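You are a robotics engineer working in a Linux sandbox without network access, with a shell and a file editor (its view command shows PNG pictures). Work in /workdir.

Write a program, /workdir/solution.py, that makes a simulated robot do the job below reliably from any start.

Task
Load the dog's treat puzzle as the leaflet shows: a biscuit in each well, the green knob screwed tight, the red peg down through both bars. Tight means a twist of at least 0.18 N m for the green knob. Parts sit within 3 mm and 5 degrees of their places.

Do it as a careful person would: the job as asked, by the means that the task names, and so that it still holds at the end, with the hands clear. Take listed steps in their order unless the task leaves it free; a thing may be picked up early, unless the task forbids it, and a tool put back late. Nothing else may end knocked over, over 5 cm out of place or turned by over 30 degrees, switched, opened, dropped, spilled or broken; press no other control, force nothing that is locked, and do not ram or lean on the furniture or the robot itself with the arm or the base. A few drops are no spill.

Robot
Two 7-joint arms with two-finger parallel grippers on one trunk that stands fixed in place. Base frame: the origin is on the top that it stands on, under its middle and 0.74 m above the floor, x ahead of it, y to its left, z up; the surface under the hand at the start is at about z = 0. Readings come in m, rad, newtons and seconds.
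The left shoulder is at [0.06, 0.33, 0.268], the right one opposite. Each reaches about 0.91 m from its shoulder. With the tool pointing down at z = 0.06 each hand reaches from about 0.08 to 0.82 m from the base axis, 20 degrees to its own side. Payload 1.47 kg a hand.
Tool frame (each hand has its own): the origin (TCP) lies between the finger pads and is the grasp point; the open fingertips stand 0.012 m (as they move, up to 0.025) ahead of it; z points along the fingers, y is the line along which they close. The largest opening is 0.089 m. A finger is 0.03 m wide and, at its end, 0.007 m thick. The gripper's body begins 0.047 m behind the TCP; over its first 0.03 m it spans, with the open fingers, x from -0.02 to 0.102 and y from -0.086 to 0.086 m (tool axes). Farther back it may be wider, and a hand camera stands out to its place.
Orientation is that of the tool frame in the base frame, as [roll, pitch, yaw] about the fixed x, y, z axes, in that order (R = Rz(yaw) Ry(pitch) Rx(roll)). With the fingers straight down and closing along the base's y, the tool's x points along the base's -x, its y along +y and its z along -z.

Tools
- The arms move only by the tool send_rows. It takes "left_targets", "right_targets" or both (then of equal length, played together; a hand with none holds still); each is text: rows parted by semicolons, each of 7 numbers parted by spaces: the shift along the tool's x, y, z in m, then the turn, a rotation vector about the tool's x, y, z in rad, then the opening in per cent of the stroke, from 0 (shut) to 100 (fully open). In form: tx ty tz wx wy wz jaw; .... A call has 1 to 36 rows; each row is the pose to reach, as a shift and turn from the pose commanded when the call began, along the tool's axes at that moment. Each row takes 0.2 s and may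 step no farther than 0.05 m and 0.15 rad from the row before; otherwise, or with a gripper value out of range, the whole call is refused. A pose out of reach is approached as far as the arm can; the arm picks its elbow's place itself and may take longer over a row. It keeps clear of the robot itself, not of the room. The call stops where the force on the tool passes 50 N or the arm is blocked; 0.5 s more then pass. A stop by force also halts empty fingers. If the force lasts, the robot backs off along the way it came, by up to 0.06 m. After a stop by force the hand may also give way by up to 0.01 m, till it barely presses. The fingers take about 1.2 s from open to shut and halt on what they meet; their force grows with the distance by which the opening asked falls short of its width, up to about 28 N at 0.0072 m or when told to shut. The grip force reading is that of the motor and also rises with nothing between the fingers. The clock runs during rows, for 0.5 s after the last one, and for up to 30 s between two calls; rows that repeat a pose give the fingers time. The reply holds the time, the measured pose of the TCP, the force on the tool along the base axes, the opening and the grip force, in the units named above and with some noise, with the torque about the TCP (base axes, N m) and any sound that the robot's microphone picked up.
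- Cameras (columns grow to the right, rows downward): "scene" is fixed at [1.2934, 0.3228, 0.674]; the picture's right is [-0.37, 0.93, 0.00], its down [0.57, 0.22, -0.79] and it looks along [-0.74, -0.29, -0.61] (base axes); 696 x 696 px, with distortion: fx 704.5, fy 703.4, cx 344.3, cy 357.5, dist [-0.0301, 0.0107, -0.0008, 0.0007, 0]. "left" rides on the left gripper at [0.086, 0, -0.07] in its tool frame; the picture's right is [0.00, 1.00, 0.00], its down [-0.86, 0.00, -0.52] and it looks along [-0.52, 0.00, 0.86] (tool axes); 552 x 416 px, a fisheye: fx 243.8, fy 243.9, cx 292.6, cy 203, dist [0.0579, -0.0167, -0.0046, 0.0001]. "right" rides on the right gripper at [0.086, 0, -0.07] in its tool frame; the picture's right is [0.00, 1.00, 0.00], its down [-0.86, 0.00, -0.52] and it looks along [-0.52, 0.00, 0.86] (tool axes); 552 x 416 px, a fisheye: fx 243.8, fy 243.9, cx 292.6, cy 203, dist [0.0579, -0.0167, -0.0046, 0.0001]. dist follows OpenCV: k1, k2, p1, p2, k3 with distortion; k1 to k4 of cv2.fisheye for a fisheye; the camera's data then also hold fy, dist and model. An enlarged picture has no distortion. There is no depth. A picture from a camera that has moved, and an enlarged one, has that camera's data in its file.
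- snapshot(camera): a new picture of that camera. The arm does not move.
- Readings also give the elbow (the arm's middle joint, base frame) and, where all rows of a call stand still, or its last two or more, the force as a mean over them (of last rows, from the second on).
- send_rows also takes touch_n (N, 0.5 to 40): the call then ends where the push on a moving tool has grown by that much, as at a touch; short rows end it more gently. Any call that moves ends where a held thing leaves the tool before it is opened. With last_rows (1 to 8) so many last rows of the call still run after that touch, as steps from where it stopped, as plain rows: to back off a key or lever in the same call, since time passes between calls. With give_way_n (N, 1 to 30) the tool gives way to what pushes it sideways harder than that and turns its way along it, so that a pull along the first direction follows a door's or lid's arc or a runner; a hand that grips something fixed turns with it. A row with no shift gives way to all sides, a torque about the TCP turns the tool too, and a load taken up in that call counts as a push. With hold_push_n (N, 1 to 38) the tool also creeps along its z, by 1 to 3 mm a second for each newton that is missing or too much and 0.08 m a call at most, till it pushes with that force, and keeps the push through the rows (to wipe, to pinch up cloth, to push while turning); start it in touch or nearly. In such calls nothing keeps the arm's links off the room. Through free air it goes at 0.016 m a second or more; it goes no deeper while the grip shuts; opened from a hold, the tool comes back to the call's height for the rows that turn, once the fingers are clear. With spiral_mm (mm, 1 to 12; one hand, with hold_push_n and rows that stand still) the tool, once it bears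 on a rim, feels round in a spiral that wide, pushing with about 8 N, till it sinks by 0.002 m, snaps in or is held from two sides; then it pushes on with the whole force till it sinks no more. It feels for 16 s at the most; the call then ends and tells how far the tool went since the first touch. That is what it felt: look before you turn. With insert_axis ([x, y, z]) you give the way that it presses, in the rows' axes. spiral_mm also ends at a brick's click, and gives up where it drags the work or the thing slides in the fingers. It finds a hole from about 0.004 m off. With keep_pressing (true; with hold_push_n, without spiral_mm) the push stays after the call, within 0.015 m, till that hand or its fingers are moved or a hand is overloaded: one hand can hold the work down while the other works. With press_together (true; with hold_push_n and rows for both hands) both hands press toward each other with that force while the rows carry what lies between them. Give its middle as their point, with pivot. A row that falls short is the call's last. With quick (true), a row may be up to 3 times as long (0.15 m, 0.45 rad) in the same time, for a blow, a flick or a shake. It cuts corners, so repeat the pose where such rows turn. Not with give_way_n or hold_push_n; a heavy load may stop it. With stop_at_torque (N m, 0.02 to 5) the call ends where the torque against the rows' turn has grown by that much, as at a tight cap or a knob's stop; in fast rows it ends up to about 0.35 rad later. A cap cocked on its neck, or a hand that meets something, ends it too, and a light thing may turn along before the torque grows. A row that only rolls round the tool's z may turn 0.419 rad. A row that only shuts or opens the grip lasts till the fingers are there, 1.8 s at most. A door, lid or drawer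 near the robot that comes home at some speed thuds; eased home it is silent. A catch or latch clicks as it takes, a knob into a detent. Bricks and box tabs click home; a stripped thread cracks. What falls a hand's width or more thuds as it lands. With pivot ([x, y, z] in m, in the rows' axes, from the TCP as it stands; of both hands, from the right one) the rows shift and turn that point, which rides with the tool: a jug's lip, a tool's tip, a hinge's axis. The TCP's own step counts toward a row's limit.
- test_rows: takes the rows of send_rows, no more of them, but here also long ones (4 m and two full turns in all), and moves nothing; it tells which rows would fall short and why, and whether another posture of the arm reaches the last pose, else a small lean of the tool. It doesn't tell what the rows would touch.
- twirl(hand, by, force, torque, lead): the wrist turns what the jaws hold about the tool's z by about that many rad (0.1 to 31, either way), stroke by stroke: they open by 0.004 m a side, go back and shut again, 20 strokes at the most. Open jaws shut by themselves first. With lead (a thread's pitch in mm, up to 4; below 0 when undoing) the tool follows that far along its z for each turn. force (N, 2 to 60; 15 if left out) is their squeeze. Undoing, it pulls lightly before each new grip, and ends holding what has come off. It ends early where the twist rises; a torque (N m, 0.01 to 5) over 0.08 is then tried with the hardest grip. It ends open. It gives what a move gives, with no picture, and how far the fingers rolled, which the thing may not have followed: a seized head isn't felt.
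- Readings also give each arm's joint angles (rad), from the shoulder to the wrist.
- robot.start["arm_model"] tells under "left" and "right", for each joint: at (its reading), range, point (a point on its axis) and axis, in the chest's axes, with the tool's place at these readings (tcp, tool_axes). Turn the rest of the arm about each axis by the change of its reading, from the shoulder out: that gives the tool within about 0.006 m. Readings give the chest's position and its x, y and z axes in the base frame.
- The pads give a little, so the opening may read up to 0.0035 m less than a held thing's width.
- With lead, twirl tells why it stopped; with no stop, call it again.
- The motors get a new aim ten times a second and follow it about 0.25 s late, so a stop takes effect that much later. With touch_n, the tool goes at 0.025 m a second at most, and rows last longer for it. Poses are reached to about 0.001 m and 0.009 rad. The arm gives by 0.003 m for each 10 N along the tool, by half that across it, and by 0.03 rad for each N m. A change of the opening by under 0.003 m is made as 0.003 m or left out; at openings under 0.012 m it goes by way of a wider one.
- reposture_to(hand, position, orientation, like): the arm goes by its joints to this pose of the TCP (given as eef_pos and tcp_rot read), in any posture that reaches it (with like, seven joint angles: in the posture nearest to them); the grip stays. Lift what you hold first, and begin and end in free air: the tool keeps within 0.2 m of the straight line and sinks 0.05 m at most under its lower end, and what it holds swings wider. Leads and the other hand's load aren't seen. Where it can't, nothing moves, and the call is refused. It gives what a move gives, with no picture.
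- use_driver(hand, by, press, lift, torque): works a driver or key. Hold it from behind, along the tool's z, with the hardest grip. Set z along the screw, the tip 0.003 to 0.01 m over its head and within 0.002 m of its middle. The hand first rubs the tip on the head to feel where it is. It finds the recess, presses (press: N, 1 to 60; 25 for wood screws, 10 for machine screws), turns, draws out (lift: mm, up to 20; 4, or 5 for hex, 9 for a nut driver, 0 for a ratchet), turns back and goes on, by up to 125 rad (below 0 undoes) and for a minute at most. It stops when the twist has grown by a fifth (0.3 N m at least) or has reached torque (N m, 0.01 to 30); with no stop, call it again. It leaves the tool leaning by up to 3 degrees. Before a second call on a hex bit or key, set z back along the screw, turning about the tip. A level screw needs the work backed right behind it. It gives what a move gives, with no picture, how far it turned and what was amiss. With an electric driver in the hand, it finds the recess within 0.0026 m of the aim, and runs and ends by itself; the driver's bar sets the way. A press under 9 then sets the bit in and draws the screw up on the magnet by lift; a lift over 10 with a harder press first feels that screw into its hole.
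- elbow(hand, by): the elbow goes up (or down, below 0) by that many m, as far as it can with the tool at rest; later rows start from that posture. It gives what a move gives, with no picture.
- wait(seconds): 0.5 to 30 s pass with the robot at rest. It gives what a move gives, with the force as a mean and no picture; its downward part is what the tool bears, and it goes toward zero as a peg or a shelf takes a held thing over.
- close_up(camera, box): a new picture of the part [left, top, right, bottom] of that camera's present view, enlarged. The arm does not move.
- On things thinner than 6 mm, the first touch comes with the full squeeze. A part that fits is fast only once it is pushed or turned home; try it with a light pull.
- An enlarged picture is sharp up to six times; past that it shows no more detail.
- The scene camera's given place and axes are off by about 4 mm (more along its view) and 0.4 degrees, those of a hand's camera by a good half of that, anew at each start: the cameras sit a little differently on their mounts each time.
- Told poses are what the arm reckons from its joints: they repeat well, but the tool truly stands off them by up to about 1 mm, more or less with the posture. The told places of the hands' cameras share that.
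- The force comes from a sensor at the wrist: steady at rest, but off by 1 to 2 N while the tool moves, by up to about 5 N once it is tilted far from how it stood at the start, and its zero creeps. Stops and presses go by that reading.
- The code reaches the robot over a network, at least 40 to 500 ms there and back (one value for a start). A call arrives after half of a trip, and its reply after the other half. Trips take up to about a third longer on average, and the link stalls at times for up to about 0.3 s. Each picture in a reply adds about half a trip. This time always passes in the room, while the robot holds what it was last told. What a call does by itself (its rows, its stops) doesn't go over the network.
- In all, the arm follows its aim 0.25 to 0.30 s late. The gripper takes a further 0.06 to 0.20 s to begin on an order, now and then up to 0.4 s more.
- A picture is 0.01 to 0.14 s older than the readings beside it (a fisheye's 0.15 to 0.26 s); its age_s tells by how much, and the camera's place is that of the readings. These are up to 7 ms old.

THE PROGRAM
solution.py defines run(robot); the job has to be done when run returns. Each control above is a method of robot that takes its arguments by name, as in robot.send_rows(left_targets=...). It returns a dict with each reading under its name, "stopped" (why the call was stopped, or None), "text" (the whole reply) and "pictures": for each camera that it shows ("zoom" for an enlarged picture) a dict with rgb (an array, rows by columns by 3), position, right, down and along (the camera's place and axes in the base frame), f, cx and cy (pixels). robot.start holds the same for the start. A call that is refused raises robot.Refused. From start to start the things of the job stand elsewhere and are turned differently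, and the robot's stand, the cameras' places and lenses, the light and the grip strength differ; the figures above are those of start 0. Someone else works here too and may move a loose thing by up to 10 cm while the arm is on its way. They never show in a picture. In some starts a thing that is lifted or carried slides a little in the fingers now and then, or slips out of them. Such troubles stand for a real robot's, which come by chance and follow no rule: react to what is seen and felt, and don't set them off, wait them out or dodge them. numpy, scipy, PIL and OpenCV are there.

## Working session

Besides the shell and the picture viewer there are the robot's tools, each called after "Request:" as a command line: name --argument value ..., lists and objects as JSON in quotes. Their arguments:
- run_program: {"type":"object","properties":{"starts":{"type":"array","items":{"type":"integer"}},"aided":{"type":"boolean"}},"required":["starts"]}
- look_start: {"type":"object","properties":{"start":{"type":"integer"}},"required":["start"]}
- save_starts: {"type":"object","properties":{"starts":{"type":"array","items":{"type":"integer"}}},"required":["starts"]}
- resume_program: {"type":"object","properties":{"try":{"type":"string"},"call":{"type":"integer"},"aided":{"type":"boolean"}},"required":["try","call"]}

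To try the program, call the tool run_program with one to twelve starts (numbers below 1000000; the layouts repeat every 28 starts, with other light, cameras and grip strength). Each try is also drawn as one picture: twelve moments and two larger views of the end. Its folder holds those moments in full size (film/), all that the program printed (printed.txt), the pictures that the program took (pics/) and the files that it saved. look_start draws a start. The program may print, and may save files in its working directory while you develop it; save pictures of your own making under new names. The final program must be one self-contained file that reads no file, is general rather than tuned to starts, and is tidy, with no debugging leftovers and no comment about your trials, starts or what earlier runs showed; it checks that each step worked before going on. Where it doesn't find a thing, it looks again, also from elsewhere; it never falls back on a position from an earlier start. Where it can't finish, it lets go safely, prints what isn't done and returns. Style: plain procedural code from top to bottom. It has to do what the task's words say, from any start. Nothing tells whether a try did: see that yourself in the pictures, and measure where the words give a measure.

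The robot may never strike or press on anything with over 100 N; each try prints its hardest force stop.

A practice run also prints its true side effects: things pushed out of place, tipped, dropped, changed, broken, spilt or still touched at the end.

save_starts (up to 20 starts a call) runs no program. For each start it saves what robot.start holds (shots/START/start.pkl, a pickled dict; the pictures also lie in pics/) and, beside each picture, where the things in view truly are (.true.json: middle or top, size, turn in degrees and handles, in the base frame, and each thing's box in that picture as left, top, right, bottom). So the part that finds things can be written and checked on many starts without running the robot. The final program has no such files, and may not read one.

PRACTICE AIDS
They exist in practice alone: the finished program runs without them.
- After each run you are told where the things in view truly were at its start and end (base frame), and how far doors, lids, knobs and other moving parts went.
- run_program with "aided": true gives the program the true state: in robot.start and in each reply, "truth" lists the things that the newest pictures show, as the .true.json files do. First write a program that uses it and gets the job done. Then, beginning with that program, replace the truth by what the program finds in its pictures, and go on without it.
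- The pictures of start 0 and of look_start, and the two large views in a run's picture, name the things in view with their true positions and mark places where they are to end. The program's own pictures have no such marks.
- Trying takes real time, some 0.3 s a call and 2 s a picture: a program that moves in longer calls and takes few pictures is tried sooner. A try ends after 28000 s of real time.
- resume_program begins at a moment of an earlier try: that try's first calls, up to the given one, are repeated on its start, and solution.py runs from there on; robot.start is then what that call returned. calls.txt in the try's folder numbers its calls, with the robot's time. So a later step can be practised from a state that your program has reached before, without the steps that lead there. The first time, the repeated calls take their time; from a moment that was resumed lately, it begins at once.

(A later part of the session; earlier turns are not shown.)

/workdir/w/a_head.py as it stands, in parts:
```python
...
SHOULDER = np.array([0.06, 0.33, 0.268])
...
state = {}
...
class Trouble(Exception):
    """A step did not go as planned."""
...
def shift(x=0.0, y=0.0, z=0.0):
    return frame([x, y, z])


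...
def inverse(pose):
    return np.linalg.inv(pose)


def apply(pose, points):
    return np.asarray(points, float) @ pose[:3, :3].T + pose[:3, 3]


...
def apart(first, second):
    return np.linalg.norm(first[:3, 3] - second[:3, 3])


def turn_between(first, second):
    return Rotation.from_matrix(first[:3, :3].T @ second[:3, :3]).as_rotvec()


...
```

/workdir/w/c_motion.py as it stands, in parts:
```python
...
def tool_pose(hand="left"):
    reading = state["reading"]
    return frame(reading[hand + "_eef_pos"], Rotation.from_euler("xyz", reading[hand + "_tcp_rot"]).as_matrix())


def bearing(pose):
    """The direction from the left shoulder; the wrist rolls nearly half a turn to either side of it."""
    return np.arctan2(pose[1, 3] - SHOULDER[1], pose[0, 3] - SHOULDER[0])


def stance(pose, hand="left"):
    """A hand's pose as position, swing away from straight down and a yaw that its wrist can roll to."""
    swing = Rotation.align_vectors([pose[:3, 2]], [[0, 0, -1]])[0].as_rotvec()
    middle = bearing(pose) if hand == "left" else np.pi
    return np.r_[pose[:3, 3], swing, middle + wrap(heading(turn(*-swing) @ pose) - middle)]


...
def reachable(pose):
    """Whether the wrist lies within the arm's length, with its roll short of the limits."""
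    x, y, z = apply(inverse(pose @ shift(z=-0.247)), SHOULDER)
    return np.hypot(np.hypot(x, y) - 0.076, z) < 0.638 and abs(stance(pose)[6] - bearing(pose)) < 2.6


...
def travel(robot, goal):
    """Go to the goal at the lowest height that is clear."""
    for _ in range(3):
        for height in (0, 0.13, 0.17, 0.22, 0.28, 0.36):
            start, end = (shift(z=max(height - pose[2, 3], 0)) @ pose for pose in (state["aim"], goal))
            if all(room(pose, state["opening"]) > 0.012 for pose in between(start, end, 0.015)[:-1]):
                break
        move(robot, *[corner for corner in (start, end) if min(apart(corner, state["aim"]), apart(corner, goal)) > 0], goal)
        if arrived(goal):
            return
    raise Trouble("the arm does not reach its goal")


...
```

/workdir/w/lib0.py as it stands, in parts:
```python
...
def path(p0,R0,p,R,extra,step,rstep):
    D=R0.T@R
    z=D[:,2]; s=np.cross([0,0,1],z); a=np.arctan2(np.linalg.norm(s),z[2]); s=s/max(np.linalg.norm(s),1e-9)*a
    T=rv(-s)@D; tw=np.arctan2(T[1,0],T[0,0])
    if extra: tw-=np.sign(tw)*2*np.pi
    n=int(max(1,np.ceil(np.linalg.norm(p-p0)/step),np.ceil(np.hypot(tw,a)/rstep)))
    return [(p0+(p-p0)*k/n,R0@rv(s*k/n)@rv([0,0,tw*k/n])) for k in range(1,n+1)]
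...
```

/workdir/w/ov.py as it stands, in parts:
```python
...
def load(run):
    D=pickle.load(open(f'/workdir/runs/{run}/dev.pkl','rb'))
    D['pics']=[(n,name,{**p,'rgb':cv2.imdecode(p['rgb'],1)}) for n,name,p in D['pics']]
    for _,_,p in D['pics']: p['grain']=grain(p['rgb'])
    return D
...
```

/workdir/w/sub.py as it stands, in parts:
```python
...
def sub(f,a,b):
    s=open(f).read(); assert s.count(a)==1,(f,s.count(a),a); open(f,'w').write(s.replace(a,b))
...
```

```bash
cd /workdir; cat w/e_hand.py w/f_steps.py w/dev.py
```

```text
# ---------------------------------------------------------------- handling

def pinch(point, yaw, lean, width):
    """The hand's pose that has its fingertips, closed to that width, reach down to the point."""
    return hand_pose(np.add(point, [0, 0, 0.016 * abs(np.sin(lean))]), yaw, lean) @ shift(z=-fingertip(width))


def floor_under(point):
    on_board = "board" in seen and np.abs(apply(inverse(seen["board"]), point)[:2]).max() < BOARD_WIDTH / 2
    return BOARD_TOP if on_board else 0.0


def grasps(name, pose, for_good):
    """Ways to take a part, as (penalty, hand pose, opening, width held).

    Those for good let it be put in its place; the others only let it be laid down somewhere better.
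    """
    kind, point = kind_of(name), pose[:3, 3]
    width, ways = WIDTH[kind], []
    if kind in BARS and for_good:
        outward = 0.0 if np.cos(heading(seen["base"]) - bearing(seen["base"])) > 0 else np.pi
        ways = [(0.0, pose @ pinch([0, 0, 0.002 - HEIGHT[kind]], outward, 0, width), width)]
    elif kind in BARS:
        outward = pose if np.cos(heading(pose) - bearing(pose)) > 0 else pose @ turn(z=np.pi)
        ways = [(0.003 * lean + 0.03 * abs(back) + 0.2 * short, outward @ pinch([-back, 0, short - HEIGHT[kind]], 0, lean, width), width)
                for back in np.arange(-0.03, 0.086, 0.01) for lean in np.arange(0, 0.96, 0.08) for short in (0.002, HEIGHT[kind] - 0.009)]
    elif tilt(pose) < 0.7:
        depth = {"biscuit": 0.008, "knob": 0.016, "peg": 0.016 - HEIGHT["peg"] / 2}[kind]
        leans = (0, 0.2, -0.2) if for_good else ()
        ways = [(0.0002 * abs(yaw) + 0.015 * abs(lean), pinch(point - [0, 0, depth], yaw, lean, width), width)
                for yaw in np.arange(-np.pi, np.pi, np.pi / 18) for lean in leans]
    elif kind == "peg":
        headward = np.arctan2(pose[1, 2], pose[0, 2])
        options = [(along, 0, lean) for along in (0, -0.003, 0.003) for lean in (-0.3, -0.2, -0.4)] if for_good else \
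                  [(along, side, 0) for along in (0, -0.008, 0.008, -0.03, -0.037, -0.044) for side in (0, np.pi)]
        for order, (along, side, lean) in enumerate(options):
            x, y, z = apply(pose, [0, 0, along])
            width = WIDTH["peg"] if along > -0.02 else SHAFT_WIDTH
            ways.append((0.0002 * order, pinch([x, y, max(z - 0.0085, floor_under([x, y, z]) + 0.0015)], headward + side, lean, width), width))
    return [(penalty + extra, hand, width + 2 * play, width) for penalty, hand, width in ways for play, extra in ((0.007, 0), (0.0035, 0.0015))]


def check_hold(robot):
    if not state["width"] - 0.0045 < state["reading"]["left_finger_gap"] < state["width"] + 0.003:
        raise Trouble(f"the fingers do not hold the {state['held']} as they should")


def pick_up(robot, name, hand, opening, width):
    """Take a part with the hand at that pose, unless a last look shows that it has been moved."""
    planned = seen[name]
    state["opening"] = opening
    travel(robot, shift(z=HOVER) @ hand)
    if not still_there(robot, name, surroundings(name, planned, 0.012)):
        return False
    hand = seen[name] @ inverse(planned) @ hand
    move(robot, shift(z=HOVER - 0.01) @ hand)
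    if lower(robot, hand) > 0.003:
        raise Trouble(f"the fingers meet something on the way to the {name}")
    set_jaws(robot, width - 0.004 if name in BISCUITS else max(width - 0.012, 0))
    grip = inverse(tool_pose()) @ seen.pop(name)
    if name in BARS:
        grip = turn(z=-np.arcsin(grip[1, 0] * np.sign(grip[0, 0]))) @ grip
    state.update(held=name, width=width, grip=shift(y=-grip[1, 3]) @ grip)
    if name in state["mounted"]:
        state["mounted"].remove(name)
    check_hold(robot)
    rise(robot, 0.06)
    check_hold(robot)
    return True


def let_go(robot, play=0.004):
    """Open the fingers a little and lift them clear."""
    set_jaws(robot, state["width"] + 2 * play)
    seen[state["held"]] = tool_pose() @ state["grip"]
    state["held"] = None
    rise(robot)


def resting_places(name):
    """Poses in which a part can lie on the free side of the table, or a small one on its board."""
    kind = kind_of(name)
    if kind in BARS:
        return [shift(x, y, HEIGHT[kind]) @ turn(z=yaw + end) for x, y in ((0.55, 0.22), (0.63, 0.22), (0.47, 0.24), (0.38, 0.24), (0.7, 0.24))
                for yaw in (-0.3, 0.0, -0.8, 0.5, -1.0, 0.7) for end in (0, np.pi)]
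    middles = [apply(seen["board"], [x, y, BOARD_TOP - RIM_TOP]) for x, y in ((-0.02, -0.03), (-0.04, 0.03), (0.03, -0.04))] \
        if "board" in seen else [(0.45, 0.22, 0), (0.55, 0.22, 0)]
    lying = kind == "peg" and tilt(tool_pose() @ state["grip"]) > 0.7
    pose = shift(0.02, 0, 0.0107) @ turn(y=1.45) if lying else shift(z=HEIGHT[kind] / 2 + SHAFT_LENGTH if kind == "peg" else HEIGHT[kind])
    level = tool_pose() @ state["grip"]
    spin = turn(z=np.arctan2(level[2, 1], -level[2, 0])) if lying else np.eye(4)
    return [frame(middle) @ turn(z=yaw) @ pose @ spin for middle in middles for yaw in (0, -np.pi / 2, np.pi / 2, np.pi)]


def lay_down(robot):
    """Lay the held part where it can be taken again for good."""
    name, choices = state["held"], []
    measure_held(robot)
    for order, pose in enumerate(resting_places(name)):
        again = min(grasps(name, pose, True), key=lambda way: way[0])
        if reachable(shift(z=HOVER) @ again[1]) and distance(apply(pose, skin(solids(name))), obstacles("board")).min() > 0.03:
            choices.append((0.00002 * order, pose @ inverse(state["grip"]), state["width"] + 0.014))
    best = roomiest(choices, 0.002, name)
    if best is None:
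        raise Trouble(f"there is no room to lay down the {name}")
    travel(robot, shift(z=HOVER) @ best[1])
    lower(robot, shift(z=0.006) @ best[1], 0.005)
    lower(robot, shift(z=-0.003) @ best[1], 0.001, 2.5)
    let_go(robot, 0.006)


def take(robot, name):
    """Get a part into the hand in a grip that it can be put in its place with."""
    for _ in range(6):
        locate(robot, name)
        way = roomiest(grasps(name, seen[name], True), 0.001, name)
        dbg("take", name, way and (way[0], fmt(way[1]), way[2], room(way[1], way[2], name)))
        if way:
            if pick_up(robot, name, *way[1:]):
                return
            continue
        way = roomiest(grasps(name, seen[name], False), 0.0003, name)
        dbg("fetch", name, way and (way[0], fmt(way[1]), way[2], room(way[1], way[2], name)))
        if way is None:
            break
        if pick_up(robot, name, *way[1:]):
            lay_down(robot)
    raise Trouble(f"the fingers cannot get at the {name}")


def measure_held(robot):
    """See how the part sits in the fingers; it can only have slid or swung between the pads."""
    name = state["held"]
    kind = kind_of(name)
    check_hold(robot)
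    guess = tool_pose() @ state["grip"]
    places = apply(guess, ring(0.055) * [1.6, 0.8, 0]) if kind in BARS else surroundings(name, guess, 0.008)
    picture = look(robot, name, places)
    hand = tool_pose()
    guesses = [hand @ state["grip"]]
    for wider in (False, True):
        if wider:
            steps = np.arange(-3, 4) * (0.0012 if kind == "biscuit" else 0.003)
            guesses = [hand @ shift(x, 0, z) @ turn(y=swing) @ state["grip"] for x in steps for z in steps[2:] for swing in (0, -0.15, 0.15)]
        pose, share = best_fit([picture], kind, guesses, [0.003, 0.0005, 0.002, 0.01, 0.05, 0.01], 0.001 if kind == "biscuit" else 0.003, hand)
        change = inverse(hand) @ pose @ inverse(state["grip"])
        dbg("held", name, share, "slid", np.round((inverse(hand) @ pose - state["grip"])[:3, 3] * 1000, 2), "swung", np.round(turn_between(np.eye(4), change), 3)); FITS.append((len(DEV), name, pose))
        if share > (0.45 if wider else 0.65):
            state["grip"] = inverse(hand) @ pose
            return
    raise Trouble(f"cannot see how the {name} sits in the fingers")


def find_puzzle(robot, middle):
    """Make sure of the base's pose from where the hand is, or else find it anew."""
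    if "base" not in seen or not still_there(robot, "base", apply(seen["base"], ring(0.095, x=middle))):
        locate(robot, "base")


def line_up(robot, place, lift):
    """Bring the held part over a place, given in the base's frame; gives the hand's pose that puts it there."""
    name = state["held"]
    yaws = [0.0] if name in BARS else np.arange(0, 2 * np.pi, np.pi / 18)
    leans = (0, 0.12, 0.24) if name in BISCUITS else (0,)
    choices = []
    for yaw in yaws:
        for lean in leans:
            azimuth = bearing(seen["base"]) - heading(seen["base"])
            turned = place @ turn(lean * np.sin(azimuth), -lean * np.cos(azimuth)) @ turn(z=yaw)
            hand = seen["base"] @ turned @ inverse(state["grip"])
            liked = -1.1 if tilt(hand) > 0.7 else 0.0
            choices.append((0.001 * abs(stance(hand)[6] - liked) + 0.02 * lean, shift(z=0.012) @ hand, state["width"] + 0.008, turned))
    best = roomiest(choices, 0.001, name)
    if best is None:
        raise Trouble(f"the hand cannot bring the {name} to its place")
    for _ in range(4):
        goal = seen["base"] @ best[3] @ inverse(state["grip"])
        travel(robot, shift(z=lift) @ goal)
        measure_held(robot)
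        find_puzzle(robot, 0.0 if name in BARS else 0.4 * place[0, 3])
        goal = seen["base"] @ best[3] @ inverse(state["grip"])
        dbg("line up", name, goal, "off", apart(shift(z=lift) @ goal, tool_pose()))
        if apart(shift(z=lift) @ goal, tool_pose()) < 0.005:
            return goal
    raise Trouble(f"the {name} does not line up with its place")


# ---------------------------------------------------------------- the steps

def well(owner, side):
    """The mouth of a well, in the base's frame."""
    return (np.eye(4) if owner == "base" else seat(owner)) @ shift(x=side * WELL_X)


def put_biscuit(robot, owner, side):
    loose = BISCUITS[len(state["filled"]):]
    if not any(name in seen for name in loose):
        search(robot, loose[0])
    nearest = min((name for name in loose if name in seen), key=lambda name: apart(seen[name], seen["base"]))
    others = {name: seen.pop(name) for name in (nearest, loose[0]) if name in seen}
    seen.update({loose[0] if name == nearest else nearest: pose for name, pose in others.items()})
    take(robot, loose[0])
    goal = line_up(robot, well(owner, side) @ shift(z=0.0095), 0.04)
    move(robot, shift(z=0.012) @ goal, pace=0.012)
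    if lower(robot, goal, 0.002) > 0.003:
        raise Trouble("the biscuit does not go into the well")
    let_go(robot)


def well_is_filled(robot, owner, side):
    name = BISCUITS[len(state["filled"])]
    for yaw in (0.0, 1.0):
        travel(robot, viewpoints(owner, (seen["base"] @ well(owner, side))[:3, 3], 0.18, yaw)[0])
        find_puzzle(robot, 0.4 * side * WELL_X)
        top = seen["base"] @ well(owner, side) @ shift(z=HEIGHT["biscuit"] - WELL_DEPTH)
        picture = look(robot, name, apply(top, ring(0.03)))
        found = match({**picture, "cover": []}, "biscuit", top, 0.01)
        dbg("well", [(score, apart(pose, top)) for score, pose in found])
        if found and found[0][0] > 0.45 and apart(found[0][1], top) < 0.004:
            seen.pop(name, None)
            state["filled"].append((owner, side))
            return True
    return False


def slide_on(robot, goal, lift):
    """Lower the held bar over the stud and the post."""
    settle(robot, shift(z=lift) @ goal)
    left = lower(robot, shift(z=0.004) @ goal, 0.003, 8)
    if left > 0.002:
        raise Trouble(f"the {state['held']} does not slide down the post")
    settle(robot, shift(z=0.003) @ goal)
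    lower(robot, shift(z=-0.002) @ goal, 0.001, 4)


def put_bar(robot, name):
    take(robot, name)
    lift = STUD_HEIGHT - seat(name)[2, 3] + HEIGHT[name]
    goal = line_up(robot, seat(name), lift + 0.014)
    slide_on(robot, goal, lift + 0.003)
    let_go(robot)


def is_seated(robot, name):
    """Whether a look from close by shows the part on its seat."""
    locate(robot, name)
    find_puzzle(robot, 0.0)
    off = inverse(seen["base"] @ seat(name)) @ seen[name]
    dbg("seated", name, off)
    limit = 0.02 if name in BARS else np.pi
    if np.abs(off[:3, 3]).max() < 0.002 and tilt(off) < 0.07 and abs(heading(off)) <= limit:
        state["mounted"].append(name)
        return True
    return False


def put_knob(robot):
    take(robot, "knob")
    lift = STUD_HEIGHT + HEIGHT["knob"] - seat("knob")[2, 3]
    goal = line_up(robot, seat("knob"), lift + 0.015)
    settle(robot, shift(z=lift + 0.003) @ goal)
    left = lower(robot, goal, 0.001, 3)
    dbg("knob left", left)
    for _ in range(4):
        reply = note(robot.twirl(hand="left", by=31, force=20, torque=0.3, lead=1.25))
        state["aim"] = tool_pose()
        dbg(reply["text"][:600], [key for key in reply if "left" not in key and "right" not in key])
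        if reply["stopped"]:
            break
    let_go(robot, 0.006)


def put_peg(robot):
    take(robot, "peg")
    goal = line_up(robot, seat("peg"), SHAFT_LENGTH + 0.015)
    settle(robot, shift(z=SHAFT_LENGTH + 0.003) @ goal)
    left = lower(robot, shift(z=0.01) @ goal, 0.0015, 3)
    dbg("peg left", left)
    if left > 0.015:
        raise Trouble("the peg does not go into its hole")
    let_go(robot, 0.003)


def recover(robot):
    """After trouble, back off and free the hand."""
    state["aim"] = tool_pose()
    rise(robot, 0.06)
    if state["held"]:
        try:
            lay_down(robot)
        except Trouble:
            state["held"] = None


def carry_out(robot, task, action, check):
    for _ in range(4):
        try:
            action()
        except Trouble as trouble:
            print(f"{task}: {trouble}")
            dbg("TROUBLE", task, trouble)
            recover(robot)
        if check():
            return
    raise Trouble(task)


def begin(robot):
    note(robot.start)
    lens = robot.start["pictures"]["left"]
    seen.clear()
    state.update(aim=tool_pose(), opening=STROKE, held=None, grip=np.eye(4), filled=[], mounted=[],
                 lens=lens, mount=inverse(tool_pose()) @ told_frame(lens), correction=np.eye(4))
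    park_right_arm(robot)
    rise(robot, 0.34 - state["aim"][2, 3])
    find_leaflet(robot)
    calibrate(robot)
    search(robot, "board", "knob", "peg", *BARS, *BISCUITS)


def run(robot):
    begin(robot)
    for owner, bar in (("base", "blue bar"), ("blue bar", "yellow bar")):
        for side in (-1, 1):
            carry_out(robot, "biscuit", lambda: put_biscuit(robot, owner, side), lambda: well_is_filled(robot, owner, side))
        carry_out(robot, bar, lambda: put_bar(robot, bar), lambda: is_seated(robot, bar))
    put_knob(robot)
    is_seated(robot, "knob")
    put_peg(robot)
    is_seated(robot, "peg")
    travel(robot, hand_pose([0.45, 0.2, 0.3], 0))


# ---- dev harness
import pickle, time, traceback
SNAP = {}; DEV = []; PICS = []; FITS = []
TXT = open("log.txt", "w")
def fmt(P): return "None" if P is None else '%.4f,%.4f,%.4f y%.1f t%.1f' % (*P[:3, 3], np.degrees(heading(P)), np.degrees(tilt(P)))
def dbg(*a):
    TXT.write("[%d] " % len(DEV) + " ".join(fmt(x) if getattr(x, "shape", 0) == (4, 4) else ("%.4f" % x if isinstance(x, float) else str(x)) for x in a) + "\n"); TXT.flush()
class Logged:
    def __init__(self, robot):
        self.robot, self.start, self.Refused = robot, robot.start, robot.Refused
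    def __getattr__(self, name):
        def call(**kw):
            t = time.time(); SNAP[len(DEV)] = pickle.dumps(({k: (v if k != "lens" else {**v, "rgb": None}) for k, v in state.items() if k != "reading"}, seen, {k: v for k, v in state.get("reading", {}).items() if k not in ("pictures", "truth", "arm_model")}))
            r = getattr(self.robot, name)(**kw)
            DEV.append((name, {k: v for k, v in kw.items() if not k.endswith("targets")}, {k: v for k, v in r.items() if k != "pictures"}))
            if "left_eef_pos" in r:
                dbg("  ", name, DEV[-1][1], "n%d" % (kw.get("left_targets", "").count(";") + 1), r["clock"], r["left_eef_pos"], r["left_tcp_rot"], "F", r["left_contact_force"], "gap", r["left_finger_gap"], r["left_gripper_force"], "J7", r["left_joint angles"][6], r["stopped"] or "", "%.1fs" % (time.time() - t))
            return r
        return call
_run = run
def run(robot):
    try:
        _run(Logged(robot))
    except Exception:
        print(traceback.format_exc()[-900:]); dbg(traceback.format_exc())
    finally:
        pickle.dump(dict(calls=DEV, pics=[(n, name, {**p, "rgb": cv2.imencode(".png", p["rgb"])[1]}) for n, name, p in PICS], fits=FITS, snap=SNAP, truth=robot.start.get("truth")), open("dev.pkl", "wb"))
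```

```bash
cd /workdir; grep -n "" runs/016_start1/log.txt | sed -n '215,260p' | cut -c1-260; cat w/build.sh w/lg.sh w/res.py w/sub.py w/ov.py; ls runs; nproc; free -g
```

```text
215:[154] still base 0.5801,0.0090,0.0380 y176.3 t0.0 0.8799 moved 0.0009
216:[154] line up biscuit 3 0.6582,0.0038,0.0840 y1.8 t1.3 off 0.0019
217:[155]    send_rows {} n3 266.7000 [0.658, 0.0036, 0.0973] [3.138, 0.019, 0.033] F [-0.4, -0.2, 0.2] gap 0.0244 6.1000 J7 0.6680  2.7s
218:[156]    send_rows {'touch_n': 4} n7 268.9000 [0.6579, 0.0042, 0.0843] [3.138, 0.019, 0.033] F [0.0, -0.2, 0.4] gap 0.0244 6.1000 J7 0.6700  2.7s
219:[157]    send_rows {} n1 270.2000 [0.658, 0.0041, 0.0844] [3.138, 0.019, 0.033] F [-0.3, -0.4, 0.5] gap 0.0340 0.2000 J7 0.6700  1.2s
220:[158]    send_rows {} n4 271.9000 [0.6579, 0.0043, 0.1296] [3.136, 0.019, 0.033] F [-0.2, 0.0, 0.4] gap 0.0340 0.0000 J7 0.6560  1.4s
221:[159]    send_rows {} n2 273.2000 [0.6227, 0.0049, 0.1595] [-3.14, 0.003, -0.005] F [-0.2, -0.2, 0.0] gap 0.0340 0.1000 J7 0.6650  1.0s
222:[160]    wait {'seconds': 0.8} n1 274.9000 [0.6232, 0.0045, 0.1603] [3.141, 0.005, -0.004] F [-0.2, -0.1, 0.6] gap 0.0340 0.1000 J7 0.6650  1.2s
223:[161] look base f 560.9000
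224:[161] still base 0.5803,0.0087,0.0379 y176.3 t0.0 0.9773 moved 0.0003
225:[162]    wait {'seconds': 0.8} n1 277.4000 [0.6232, 0.0045, 0.1603] [3.141, 0.005, -0.004] F [-0.4, 0.1, 0.4] gap 0.0340 0.1000 J7 0.6650  1.6s
226:[163] look biscuit 3 f 1560.9000
227:[163] well [(np.float64(0.7939172983169556), np.float64(0.0009055385138137597))]
228:[164]    send_rows {} n13 283.9000 [0.1767, 0.14, 0.1081] [3.128, -0.285, -1.155] F [-0.5, 0.3, -0.2] gap 0.0340 0.1000 J7 0.6040  4.8s
229:[165]    send_rows {} n1 285.0000 [0.1746, 0.1393, 0.108] [3.129, -0.284, -1.157] F [0.0, 0.3, -0.4] gap 0.0340 0.0000 J7 0.6130  0.8s
230:[166]    send_rows {} n1 286.1000 [0.1735, 0.14, 0.1083] [3.13, -0.276, -1.164] F [0.0, 0.5, -0.2] gap 0.0340 0.1000 J7 0.6140  0.8s
231:[166] TROUBLE biscuit the arm does not reach its goal
232:[167]    send_rows {} n5 288.1000 [0.1729, 0.1399, 0.1682] [3.129, -0.274, -1.164] F [-0.4, 0.3, -0.5] gap 0.0340 0.0000 J7 0.6810  1.6s
233:[168]    send_rows {} n10 291.2000 [0.4672, 0.0138, 0.1607] [3.141, 0.004, -0.004] F [-0.5, -0.4, 0.2] gap 0.0340 0.1000 J7 1.3770  2.5s
234:[169]    wait {'seconds': 0.8} n1 292.9000 [0.4676, 0.0137, 0.1609] [3.14, 0.0, 0.003] F [-0.3, 0.0, 0.4] gap 0.0340 0.0000 J7 1.3840  1.5s
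235:[170] look base f 404.7000
236:[170] still base 0.5802,0.0091,0.0371 y176.2 t0.0 1.0000 moved 0.0009
237:[171]    wait {'seconds': 0.8} n1 295.3000 [0.4676, 0.0137, 0.1609] [3.14, 0.0, 0.003] F [-0.3, 0.0, 0.4] gap 0.0340 0.1000 J7 1.3840  1.5s
238:[172] look biscuit 4 f 1579.4000
239:[172] well []
240:[173]    send_rows {} n9 298.6000 [0.4836, -0.0152, 0.1596] [3.14, 0.002, 1.006] F [0.0, 0.2, 0.2] gap 0.0340 0.0000 J7 2.3320  2.5s
241:[174]    wait {'seconds': 0.8} n1 300.3000 [0.4835, -0.0151, 0.1598] [3.14, 0.002, 1.002] F [-0.4, -0.1, 0.2] gap 0.0340 0.0000 J7 2.3280  1.2s
242:[175] look base f 409.6000
243:[175] still base 0.5803,0.0091,0.0378 y176.2 t0.0 0.9682 moved 0.0007
244:[176]    wait {'seconds': 0.8} n1 302.7000 [0.4835, -0.0151, 0.1598] [3.14, 0.002, 1.002] F [-0.2, 0.0, 0.4] gap 0.0340 0.1000 J7 2.3280  1.5s
245:[177] look biscuit 4 f 1560.9000
246:[177] well []
247:[178]    send_rows {} n19 308.4000 [0.1748, 0.1375, 0.1064] [3.112, -0.283, -1.082] F [0.0, 0.4, -0.4] gap 0.0340 0.0000 J7 0.6930  4.3s
248:[179]    send_rows {} n1 309.5000 [0.1733, 0.1378, 0.1074] [3.112, -0.281, -1.091] F [-0.3, 0.3, -0.3] gap 0.0340 0.2000 J7 0.6930  1.2s
249:[180]    send_rows {} n1 310.6000 [0.172, 0.1383, 0.1073] [3.112, -0.281, -1.108] F [-0.2, 0.5, -0.2] gap 0.0340 0.2000 J7 0.6700  1.0s
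250:[180] TROUBLE biscuit the arm does not reach its goal
251:[181]    send_rows {} n5 312.6000 [0.1722, 0.1376, 0.1673] [3.115, -0.279, -1.107] F [-0.1, 0.2, -0.4] gap 0.0340 0.1000 J7 0.7490  1.6s
252:[182]    send_rows {} n10 316.4000 [0.4661, 0.0146, 0.1604] [-3.138, 0.004, 0.0] F [-0.3, -0.3, 0.3] gap 0.0340 0.0000 J7 1.3890  2.9s
253:[183]    wait {'seconds': 0.8} n1 318.1000 [0.4662, 0.0146, 0.1604] [-3.138, 0.004, 0.0] F [-0.4, -0.1, 0.3] gap 0.0340 0.1000 J7 1.3890  1.1s
254:[184] look base f 400.5000
255:[184] still base 0.5800,0.0091,0.0372 y176.2 t0.0 1.0000 moved 0.0007
256:[185]    wait {'seconds': 0.8} n1 320.5000 [0.4662, 0.0146, 0.1604] [-3.138, 0.004, 0.0] F [-0.4, -0.2, 0.5] gap 0.0340 0.1000 J7 1.3890  1.4s
257:[186] look biscuit 4 f 1558.7000
258:[186] well []
259:[187]    send_rows {} n9 323.8000 [0.4822, -0.0149, 0.1596] [3.14, -0.005, 1.002] F [0.0, 0.1, 0.3] gap 0.0340 0.0000 J7 2.3400  2.1s
260:[188]    wait {'seconds': 0.8} n1 325.5000 [0.4822, -0.0148, 0.1594] [3.14, -0.005, 0.998] F [-0.3, 0.0, 0.4] gap 0.0340 0.1000 J7 2.3390  1.2s
#!/bin/bash
cd /workdir
if [ "$1" = final ]; then
  cat w/a_head.py w/b_vision.py w/c_motion.py w/d_look.py w/e_hand.py w/f_steps.py | grep -v '^ *dbg(' > solution.py
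else
  cat w/a_head.py w/b_vision.py w/c_motion.py w/d_look.py w/e_hand.py w/f_steps.py $1 w/dev.py > solution.py
fi
python3 -m py_compile solution.py && wc -l solution.py
#!/bin/bash
grep -v "send_rows\|look \|   wait\|scan\|measure \|calib view\|\] board" /workdir/runs/$1*/log.txt -h | sed 's/np.float64//g; s/\(\.[0-9]\{4\}\)[0-9]*/\1/g' | cut -c1-${2:-200}
"""python3 w/res.py RUN CALL 'code' : builds solution.py that restores the state after CALL and runs code"""
import sys,pickle,base64,subprocess,textwrap
D=pickle.load(open(f'/workdir/runs/{sys.argv[1]}/dev.pkl','rb'))
blob=base64.b64encode(D['snap'][int(sys.argv[2])]).decode()
open('/workdir/w/xr.py','w').write(f'''def run(robot):
    import base64
    a, b, c = pickle.loads(base64.b64decode("{blob}"))
    state.update(a); seen.update(b); state["reading"] = c; state["lens"]["rgb"] = np.zeros((416, 552, 3))
'''+textwrap.indent(sys.argv[3],'    ')+'\n')
subprocess.run(['/workdir/w/build.sh','w/xr.py'])
A,B,C,Dl,H,S=['/workdir/w/'+n for n in('a_head.py','b_vision.py','c_motion.py','d_look.py','e_hand.py','f_steps.py')]
def sub(f,a,b):
    s=open(f).read(); assert s.count(a)==1,(f,s.count(a),a); open(f,'w').write(s.replace(a,b))
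def cut(f,a,b,new):
    s=open(f).read(); i=s.index(a); j=s.index(b,i) if b else len(s); open(f,'w').write(s[:i]+new+s[j:])
"""overlay: python3 w/ov.py rundir [name-filter] [first call] [last call] [scale]"""
import sys,pickle
exec(open('/workdir/w/a_head.py').read()+open('/workdir/w/b_vision.py').read()+open('/workdir/w/c_motion.py').read()+open('/workdir/w/d_look.py').read())
import time
def fmt(P): return '%.4f,%.4f,%.4f y%.1f t%.1f'%(*P[:3,3],np.degrees(heading(P)),np.degrees(tilt(P)))
def dbg(*a): pass
def load(run):
    D=pickle.load(open(f'/workdir/runs/{run}/dev.pkl','rb'))
    D['pics']=[(n,name,{**p,'rgb':cv2.imdecode(p['rgb'],1)}) for n,name,p in D['pics']]
    for _,_,p in D['pics']: p['grain']=grain(p['rgb'])
    return D
def draw(p,name,pose):
    im=np.ascontiguousarray(p['rgb'].copy())
    if pose is not None:
        pts,nrm,pix,st=find_edges(p,kind_of(name),pose,0.001)
        for u in project(p,apply(pose,pts)): cv2.circle(im,(int(u[0]*16),int(u[1]*16)),12,(255,0,255),-1,cv2.LINE_AA,4)
    return im
if __name__=='__main__':
    D=load(sys.argv[1]); flt=sys.argv[2].split(',') if len(sys.argv)>2 else ['']; lo=int(sys.argv[3]) if len(sys.argv)>3 else 0; hi=int(sys.argv[4]) if len(sys.argv)>4 else 1e9; sc=float(sys.argv[5]) if len(sys.argv)>5 else 0.7
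    out=[]
    for n,name,p in D['pics']:
        if any(f in name for f in flt) and lo<=n<=hi:
            F=[f for f in D['fits'] if f[1]==name and n<=f[0]<=n+2]
            im=draw(p,name,F[0][2] if F else None); im=cv2.copyMakeBorder(im,0,552-im.shape[0],0,0,0)
            cv2.putText(im,f'{n} {name}',(5,22),0,0.8,(255,255,255),2); out.append(cv2.resize(im,None,fx=sc,fy=sc,interpolation=cv2.INTER_AREA))
    cols=min(len(out),int(1660/(552*sc)))
    while len(out)%cols: out.append(out[0]*0)
    cv2.imwrite('/workdir/w/m.png',np.vstack([np.hstack(out[i:i+cols]) for i in range(0,len(out),cols)])[...,::-1])
003_start2
005_start2
006_start2
007_start3
008_start0
008_start14
008_start2
008_start21
008_start22
008_start24
008_start26
008_start5
009_start1
010_start1
011_start14
011_start26
012_start26
013_start1
014_start1
015_start1
016_start1
2
               total        used        free      shared  buff/cache   available
Mem:               3           0           3           0           0           3
Swap:              0           0           0
```

```bash
cd /workdir; python3 - <<'E'
import pickle,numpy as np
D=pickle.load(open('runs/016_start1/dev.pkl','rb'))
for i in (163,164,165,177,179):
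    c=D['calls'][i]; print(i,c[0],c[2]['text'][:1200]); print()
S=pickle.load(open('shots/1/start.pkl','rb')) if __import__('os').path.exists('shots/1/start.pkl') else None
print(S['arm_model']['left'])
E
ls shots; ls runs/016_start1 runs/016_start1/film
```

```text
163 send_rows clock: 283.9
left_eef_pos: [0.1767, 0.14, 0.1081]
left_tcp_rot: [3.128, -0.285, -1.155]
left_contact_force: [-0.5, 0.3, -0.2]
left_moment: [-0.05, -0.09, 0.01]
left_finger_gap: 0.034
left_gripper_force: 0.1
left_joint angles: [1.794, -2.018, -1.232, 3.161, -1.388, 1.773, 0.604]
left_elbow: [0.1681, 0.584, 0.1572]
left hand out of reach, approached as far as the arm can: row 13 (row 13: joint 2, 4 at its end (1 is at the shoulder); short by 0.02 m and 0.052 rad)
right_eef_pos: [0.1205, -0.58, 0.4196]
right_tcp_rot: [-3.138, 0.0, 2.34]
right_contact_force: [-0.2, 0.0, 0.5]
right_moment: [0.01, -0.05, 0.01]
right_finger_gap: 0.0888
right_gripper_force: 0.0
right_joint angles: [0.564, -1.309, -0.511, 1.948, -0.714, 2.332, -2.456]
right_elbow: [-0.155, -0.4969, 0.3881]
left joints allow a turn about the tool's z of: [3.665, -2.443]
chest position: [-0.0, -0.0, 0.2681]
chest axes: [[1.0, 0.0, 0.0], [0.0, 1.0, 0.0], [0.0, 0.0, 1.0]]

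164 send_rows clock: 285.0
left_eef_pos: [0.1746, 0.1393, 0.108]
left_tcp_rot: [3.129, -0.284, -1.157]
left_contact_force: [0.0, 0.3, -0.4]
left_moment: [-0.06, -0.03, 0.0]
left_finger_gap: 0.034
left_gripper_force: 0.0
left_joint angles: [1.799, -2.014, -1.229, 3.164, -1.386, 1.772, 0.613]
left_elbow: [0.1699, 0.5839, 0.158]
left hand out of reach, approached as far as the arm can: row 1 (row 1: joint 2, 4 at its end (1 is at the shoulder); short by 0.02 m and 0.035 rad)
right_eef_pos: [0.1204, -0.5801, 0.4196]
right_tcp_rot: [-3.138, 0.0, 2.34]
right_contact_force: [-0.2, -0.1, 0.4]
right_moment: [0.02, -0.05, 0.01]
right_finger_gap: 0.0888
right_gripper_force: 0.0
right_joint angles: [0.564, -1.309, -0.511, 1.948, -0.714, 2.332, -2.456]
right_elbow: [-0.155, -0.4969, 0.3881]
left joints allow a turn about the tool's z of: [3.665, -2.443]
chest position: [-0.0, -0.0, 0.2681]
chest axes: [[1.0, 0.0, 0.0], [0.0, 1.0, 0.0], [0.0, 0.0, 1.0]]

165 send_rows clock: 286.1
left_eef_pos: [0.1735, 0.14, 0.1083]
left_tcp_rot: [3.13, -0.276, -1.164]
left_contact_force: [0.0, 0.5, -0.2]
left_moment: [-0.08, -0.02, -0.01]
left_finger_gap: 0.034
left_gripper_force: 0.1
left_joint angles: [1.815, -2.009, -1.22, 3.159, -1.375, 1.775, 0.614]
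left_elbow: [0.1741, 0.5831, 0.1601]
left hand out of reach, approached as far as the arm can: row 1 (row 1: joint 2, 4 at its end (1 is at the shoulder); short by 0.018 m and 0.035 rad)
right_eef_pos: [0.1204, -0.5801, 0.4196]
right_tcp_rot: [-3.137, 0.0, 2.34]
right_contact_force: [-0.2, 0.1, 0.4]
right_moment: [0.0, -0.06, 0.02]
right_finger_gap: 0.0888
right_gripper_force: 0.0
right_joint angles: [0.564, -1.309, -0.511, 1.948, -0.714, 2.332, -2.456]
right_elbow: [-0.155, -0.4969, 0.3881]
left joints allow a turn about the tool's z of: [3.665, -2.443]
chest position: [-0.0, -0.0, 0.2681]
chest axes: [[1.0, 0.0, 0.0], [0.0, 1.0, 0.0], [0.0, 0.0, 1.0]]

177 send_rows clock: 308.4
left_eef_pos: [0.1748, 0.1375, 0.1064]
left_tcp_rot: [3.112, -0.283, -1.082]
left_contact_force: [0.0, 0.4, -0.4]
left_moment: [-0.08, -0.02, -0.01]
left_finger_gap: 0.034
left_gripper_force: 0.0
left_joint angles: [1.815, -2.018, -1.244, 3.163, -1.408, 1.778, 0.693]
left_elbow: [0.174, 0.5809, 0.1572]
left hand out of reach, approached as far as the arm can: row 19 (row 19: joint 2, 4 at its end (1 is at the shoulder); short by 0.02 m and 0.122 rad)
right_eef_pos: [0.1203, -0.5802, 0.4195]
right_tcp_rot: [-3.136, 0.0, 2.339]
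right_contact_force: [-0.1, 0.0, 0.4]
right_moment: [0.02, -0.04, 0.01]
right_finger_gap: 0.0888
right_gripper_force: 0.1
right_joint angles: [0.564, -1.309, -0.511, 1.948, -0.714, 2.332, -2.457]
right_elbow: [-0.155, -0.4969, 0.3881]
left joints allow a turn about the tool's z of: [3.665, -2.269]
chest position: [-0.0, -0.0, 0.2681]
chest axes: [[1.0, 0.0, 0.0], [0.0, 1.0, 0.0], [0.0, 0.0, 1.0]]

179 send_rows clock: 310.6
left_eef_pos: [0.172, 0.1383, 0.1073]
left_tcp_rot: [3.112, -0.281, -1.108]
left_contact_force: [-0.2, 0.5, -0.2]
left_moment: [-0.08, -0.05, 0.0]
left_finger_gap: 0.034
left_gripper_force: 0.2
left_joint angles: [1.812, -2.023, -1.236, 3.164, -1.391, 1.78, 0.67]
left_elbow: [0.1732, 0.5811, 0.1561]
left hand out of reach, approached as far as the arm can: row 1 (row 1: joint 2, 4 at its end (1 is at the shoulder); short by 0.018 m and 0.087 rad)
right_eef_pos: [0.1204, -0.5801, 0.4196]
right_tcp_rot: [-3.138, 0.0, 2.341]
right_contact_force: [0.0, -0.1, 0.5]
right_moment: [0.03, -0.02, 0.02]
right_finger_gap: 0.0888
right_gripper_force: 0.1
right_joint angles: [0.564, -1.309, -0.511, 1.948, -0.714, 2.332, -2.457]
right_elbow: [-0.155, -0.4969, 0.3881]
left joints allow a turn about the tool's z of: [3.665, -2.269]
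chest position: [-0.0, -0.0, 0.2681]
chest axes: [[1.0, 0.0, 0.0], [0.0, 1.0, 0.0], [0.0, 0.0, 1.0]]

{'at': [1.01753, -0.39619, -0.35797, 2.11813, -0.13456, 1.40063, -2.43404], 'range': [[-3.05433, 3.05433], [-2.02458, 2.05949], [-3.05433, 3.05433], [-0.05236, 3.15905], [-3.05433, 3.05433], [-1.65806, 3.10669], [-3.05433, 3.05433]], 'point': [[0.06, 0.33, 0.0], [0.06, 0.33, 0.0], [0.0006, 0.4262, 0.2703], [0.0401, 0.3973, 0.2893], [0.3131, 0.1771, 0.3062], [0.3131, 0.1771, 0.3062], [0.3705, 0.1275, 0.2091]], 'axis': [[0.0, 0.0, -1.0], [0.8508, 0.5254, 0.0], [0.2027, -0.3283, -0.9226], [0.627, 0.7672, -0.1352], [-0.7478, 0.6414, 0.1715], [0.6506, 0.7594, -0.0031], [0.0036, 0.001, 1.0]], 'slides': [False, False, False, False, False, False, False], 'tcp': [0.37, 0.1274, 0.0593], 'tool_axes': [[-1.0, 0.0009, 0.0036], [0.0009, 1.0, -0.001], [-0.0036, -0.001, -1.0]]}
0
1
10
11
12
13
14
16
17
18
19
2
20
21
22
23
24
25
26
27
28
29
3
4
40
43
5
6
68
7
71
8
9
96
runs/016_start1:
calls.txt
dev.pkl
film
film.png
log.txt
pics
printed.txt
solution.py

runs/016_start1/film:
00_0s.png
01_27s.png
02_50s.png
03_74s.png
04_92s.png
05_115s.png
06_139s.png
07_175s.png
08_207s.png
09_260s.png
10_308s.png
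11_378s.png
```

```bash
cd /workdir; cat > w/t7.py <<'E'
import sys,glob
exec(open('/workdir/w/ov.py').read().split("if __name__")[0])
rows=[]
for run in ['016_start1','015_start1','012_start26','011_start26','011_start14']:
    try: D=pickle.load(open(f'/workdir/runs/{run}/dev.pkl','rb'))
    except Exception as e: print(run,e); continue
    for n,c in enumerate(D['calls']):
        r=c[2]
        if 'left_eef_pos' not in r: continue
        state['reading']=r; P=tool_pose()
        x,y,z=apply(inverse(P@shift(z=-0.247)),SHOULDER)
        rows.append((np.hypot(np.hypot(x,y)-0.076,z),run,n,r['left_eef_pos'],r['left_joint angles'],'out of reach' in r['text']))
rows.sort()
last=None
for r in rows:
    if last is None or r[0]-last>0.006:
        print('%.3f'%r[0],*r[1:]); last=r[0]
    if r[0]>0.33: break
E
python3 w/t7.py
```

```text
0.099 016_start1 179 [0.172, 0.1383, 0.1073] [1.812, -2.023, -1.236, 3.164, -1.391, 1.78, 0.67] True
0.142 016_start1 208 [0.1727, 0.1371, 0.1674] [1.986, -1.827, -0.831, 3.028, -1.037, 1.681, 0.757] False
0.246 011_start26 46 [0.2735, 0.1151, 0.1179] [2.925, 0.731, -2.108, 2.73, 0.754, 0.99, 0.204] False
0.283 016_start1 102 [0.5363, 0.224, 0.0752] [-0.325, 0.276, 0.583, 2.646, 0.243, -0.389, -0.374] False
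0.291 016_start1 99 [0.5367, 0.2242, 0.0365] [-0.265, 0.44, 0.527, 2.615, 0.267, -0.52, -0.438] False
0.297 011_start26 44 [0.2736, 0.0435, 0.1179] [2.925, 0.468, -1.99, 2.573, 0.576, 0.857, 0.489] False
0.318 011_start14 48 [0.2057, 0.108, 0.2765] [2.66, 1.396, -2.391, 2.433, 0.798, 1.918, 1.011] False
0.325 016_start1 32 [0.3314, 0.0553, 0.1185] [1.759, -0.187, -0.97, 2.501, -0.222, 0.757, 0.956] False
```

View /workdir/runs/016_start1/film.png

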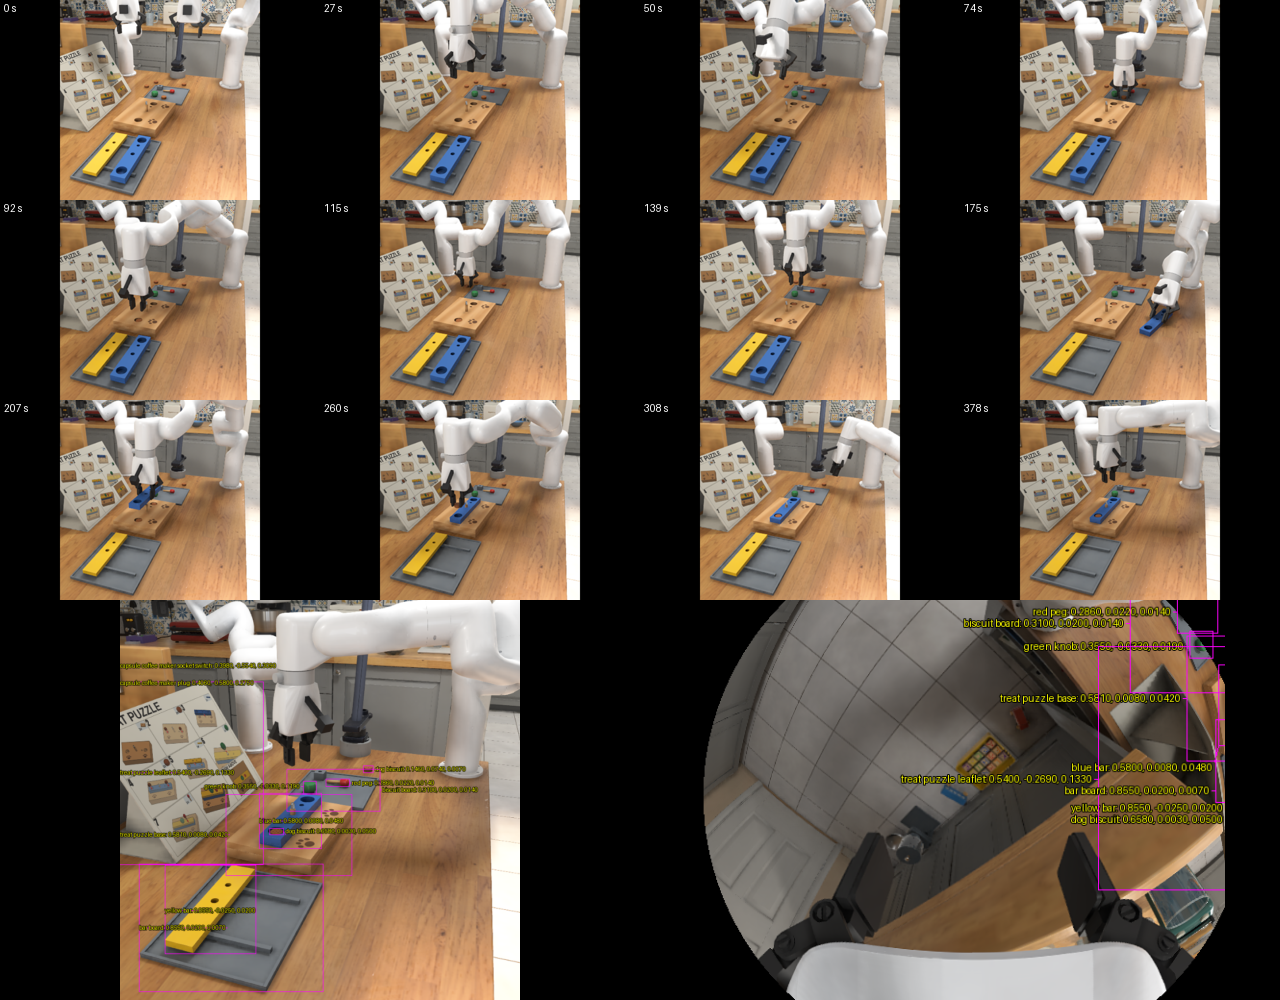

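```bash
cd /workdir/w; python3 - <<'E'
from sub import *
sub(C,'''    """Whether the wrist lies within the arm's length, with its roll short of the limits."""
    x, y, z = apply(inverse(pose @ shift(z=-0.247)), SHOULDER)
    return np.hypot(np.hypot(x, y) - 0.076, z) < 0.638 and abs(stance(pose)[6] - bearing(pose)) < 2.6
''','''    """Whether the arm need neither stretch nor fold fully, the wrist's roll is in range and no such pose was missed before."""
    x, y, z = apply(inverse(pose @ shift(z=-0.247)), SHOULDER)
    missed = any(apart(pose, other) < 0.02 and np.linalg.norm(turn_between(pose, other)) < 0.1 for other in state["missed"])
    return 0.2 < np.hypot(np.hypot(x, y) - 0.076, z) < 0.638 and abs(stance(pose)[6] - bearing(pose)) < 2.6 and not missed
''')
sub(C,'''            return
    raise Trouble("the arm does not reach its goal")''','''            return
    state["missed"].append(goal)
    raise Trouble("the arm does not reach its goal")''')
sub(S,'filled=[], mounted=[],','filled=[], mounted=[], missed=[],')
E
cd /workdir; python3 w/res.py 016_start1 163 'state["missed"]=[]; state["filled"]=[("base",-1),("base",1),("blue bar",-1)]; seen.pop("biscuit 3",None); dbg(state["filled"], list(seen))
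carry_out(robot, "biscuit", lambda: put_biscuit(robot, "blue bar", 1), lambda: well_is_filled(robot, "blue bar", 1))
carry_out(robot, "yellow bar", lambda: put_bar(robot, "yellow bar"), lambda: is_seated(robot, "yellow bar"))
put_knob(robot)
is_seated(robot, "knob")
put_peg(robot)
is_seated(robot, "peg")
travel(robot, hand_pose([0.45, 0.2, 0.3], 0))'; sed -n 160,166p runs/016_start1/calls.txt | cut -c1-150; python3 - <<'E'
import pickle
D=pickle.load(open('/workdir/runs/016_start1/dev.pkl','rb'))
a,b,c=pickle.loads(D['snap'][163]); print(a['filled'],a['mounted'],list(b))
E
```

```text
1158 solution.py
160 274.9 s wait
161 275.3 s close_up
162 277.4 s wait
163 277.7 s close_up
164 283.9 s send_rows
165 285.0 s send_rows
166 286.1 s send_rows
[('base', -1), ('base', 1), ('blue bar', -1)] ['blue bar'] ['leaflet', 'base', 'board', 'yellow bar', 'knob', 'peg', 'blue bar', 'biscuit 4']
```

Request:
resume_program --try "016_start1" --call 163 --aided true

```text
start 1: the program ran to its end; ended at 735 s after 170 calls; force stops 0; side effects: none; picture: runs/017_start1/film.png
truly, at the start (base frame, m): treat puzzle base middle [0.581, 0.008, 0.042], turned 176.0 degrees; blue bar middle [0.855, 0.065, 0.024], turned 180.0 degrees; yellow bar middle [0.855, -0.025, 0.02], turned 180.0 degrees; dog biscuit middle [0.16, -0.092, 0.007], turned -95.0 degrees; dog biscuit middle [0.146, 0.074, 0.007], turned -124.0 degrees; dog biscuit middle [0.24, -0.121, 0.007], turned -175.0 degrees; dog biscuit middle [0.37, 0.02, 0.013], turned 180.0 degrees; red peg middle [0.286, 0.022, 0.014], turned 170.0 degrees; green knob middle [0.355, -0.033, 0.019], turned 73.0 degrees; treat puzzle leaflet middle [0.54, -0.269, 0.133], turned -179.0 degrees; biscuit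 board middle [0.31, 0.02, 0.014], turned 180.0 degrees; coffee maker water tank middle [0.552, -0.49, 0.277], turned 90.0 degrees; capsule coffee maker socket switch middle [0.398, -0.554, 0.309], turned to 9.0 degrees (shut -9.0, open 9.0); capsule coffee maker cord middle [0.44, -0.543, 0.189]; capsule coffee maker plug middle [0.406, -0.58, 0.275], turned 90.0 degrees
truly, at the end (base frame, m): treat puzzle base middle [0.58, 0.008, 0.042], turned 176.0 degrees; blue bar middle [0.58, 0.008, 0.048], turned 176.0 degrees; yellow bar middle [0.58, 0.008, 0.064], turned 176.0 degrees; dog biscuit middle [0.657, 0.003, 0.05], turned -96.0 degrees; dog biscuit middle [0.501, 0.013, 0.05], turned -115.0 degrees; dog biscuit middle [0.501, 0.014, 0.03], turned -172.0 degrees; dog biscuit middle [0.657, 0.005, 0.03], turned 156.0 degrees; red peg middle [0.534, 0.011, 0.059], turned 22.0 degrees; green knob middle [0.58, 0.008, 0.082], turned 57.0 degrees; capsule coffee maker socket switch middle [0.398, -0.554, 0.309], turned to 9.0 degrees (shut -9.0, open 9.0); capsule coffee maker plug middle [0.406, -0.58, 0.275], turned 90.0 degrees; biscuit board middle [0.31, 0.02, 0.014], turned 180.0 degrees
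truly, parts that move: capsule coffee maker socket switch turns from -9 (shut) to 9 (open) degrees: 9 at the start, 9 to 9 on the way, 9 at the end
```

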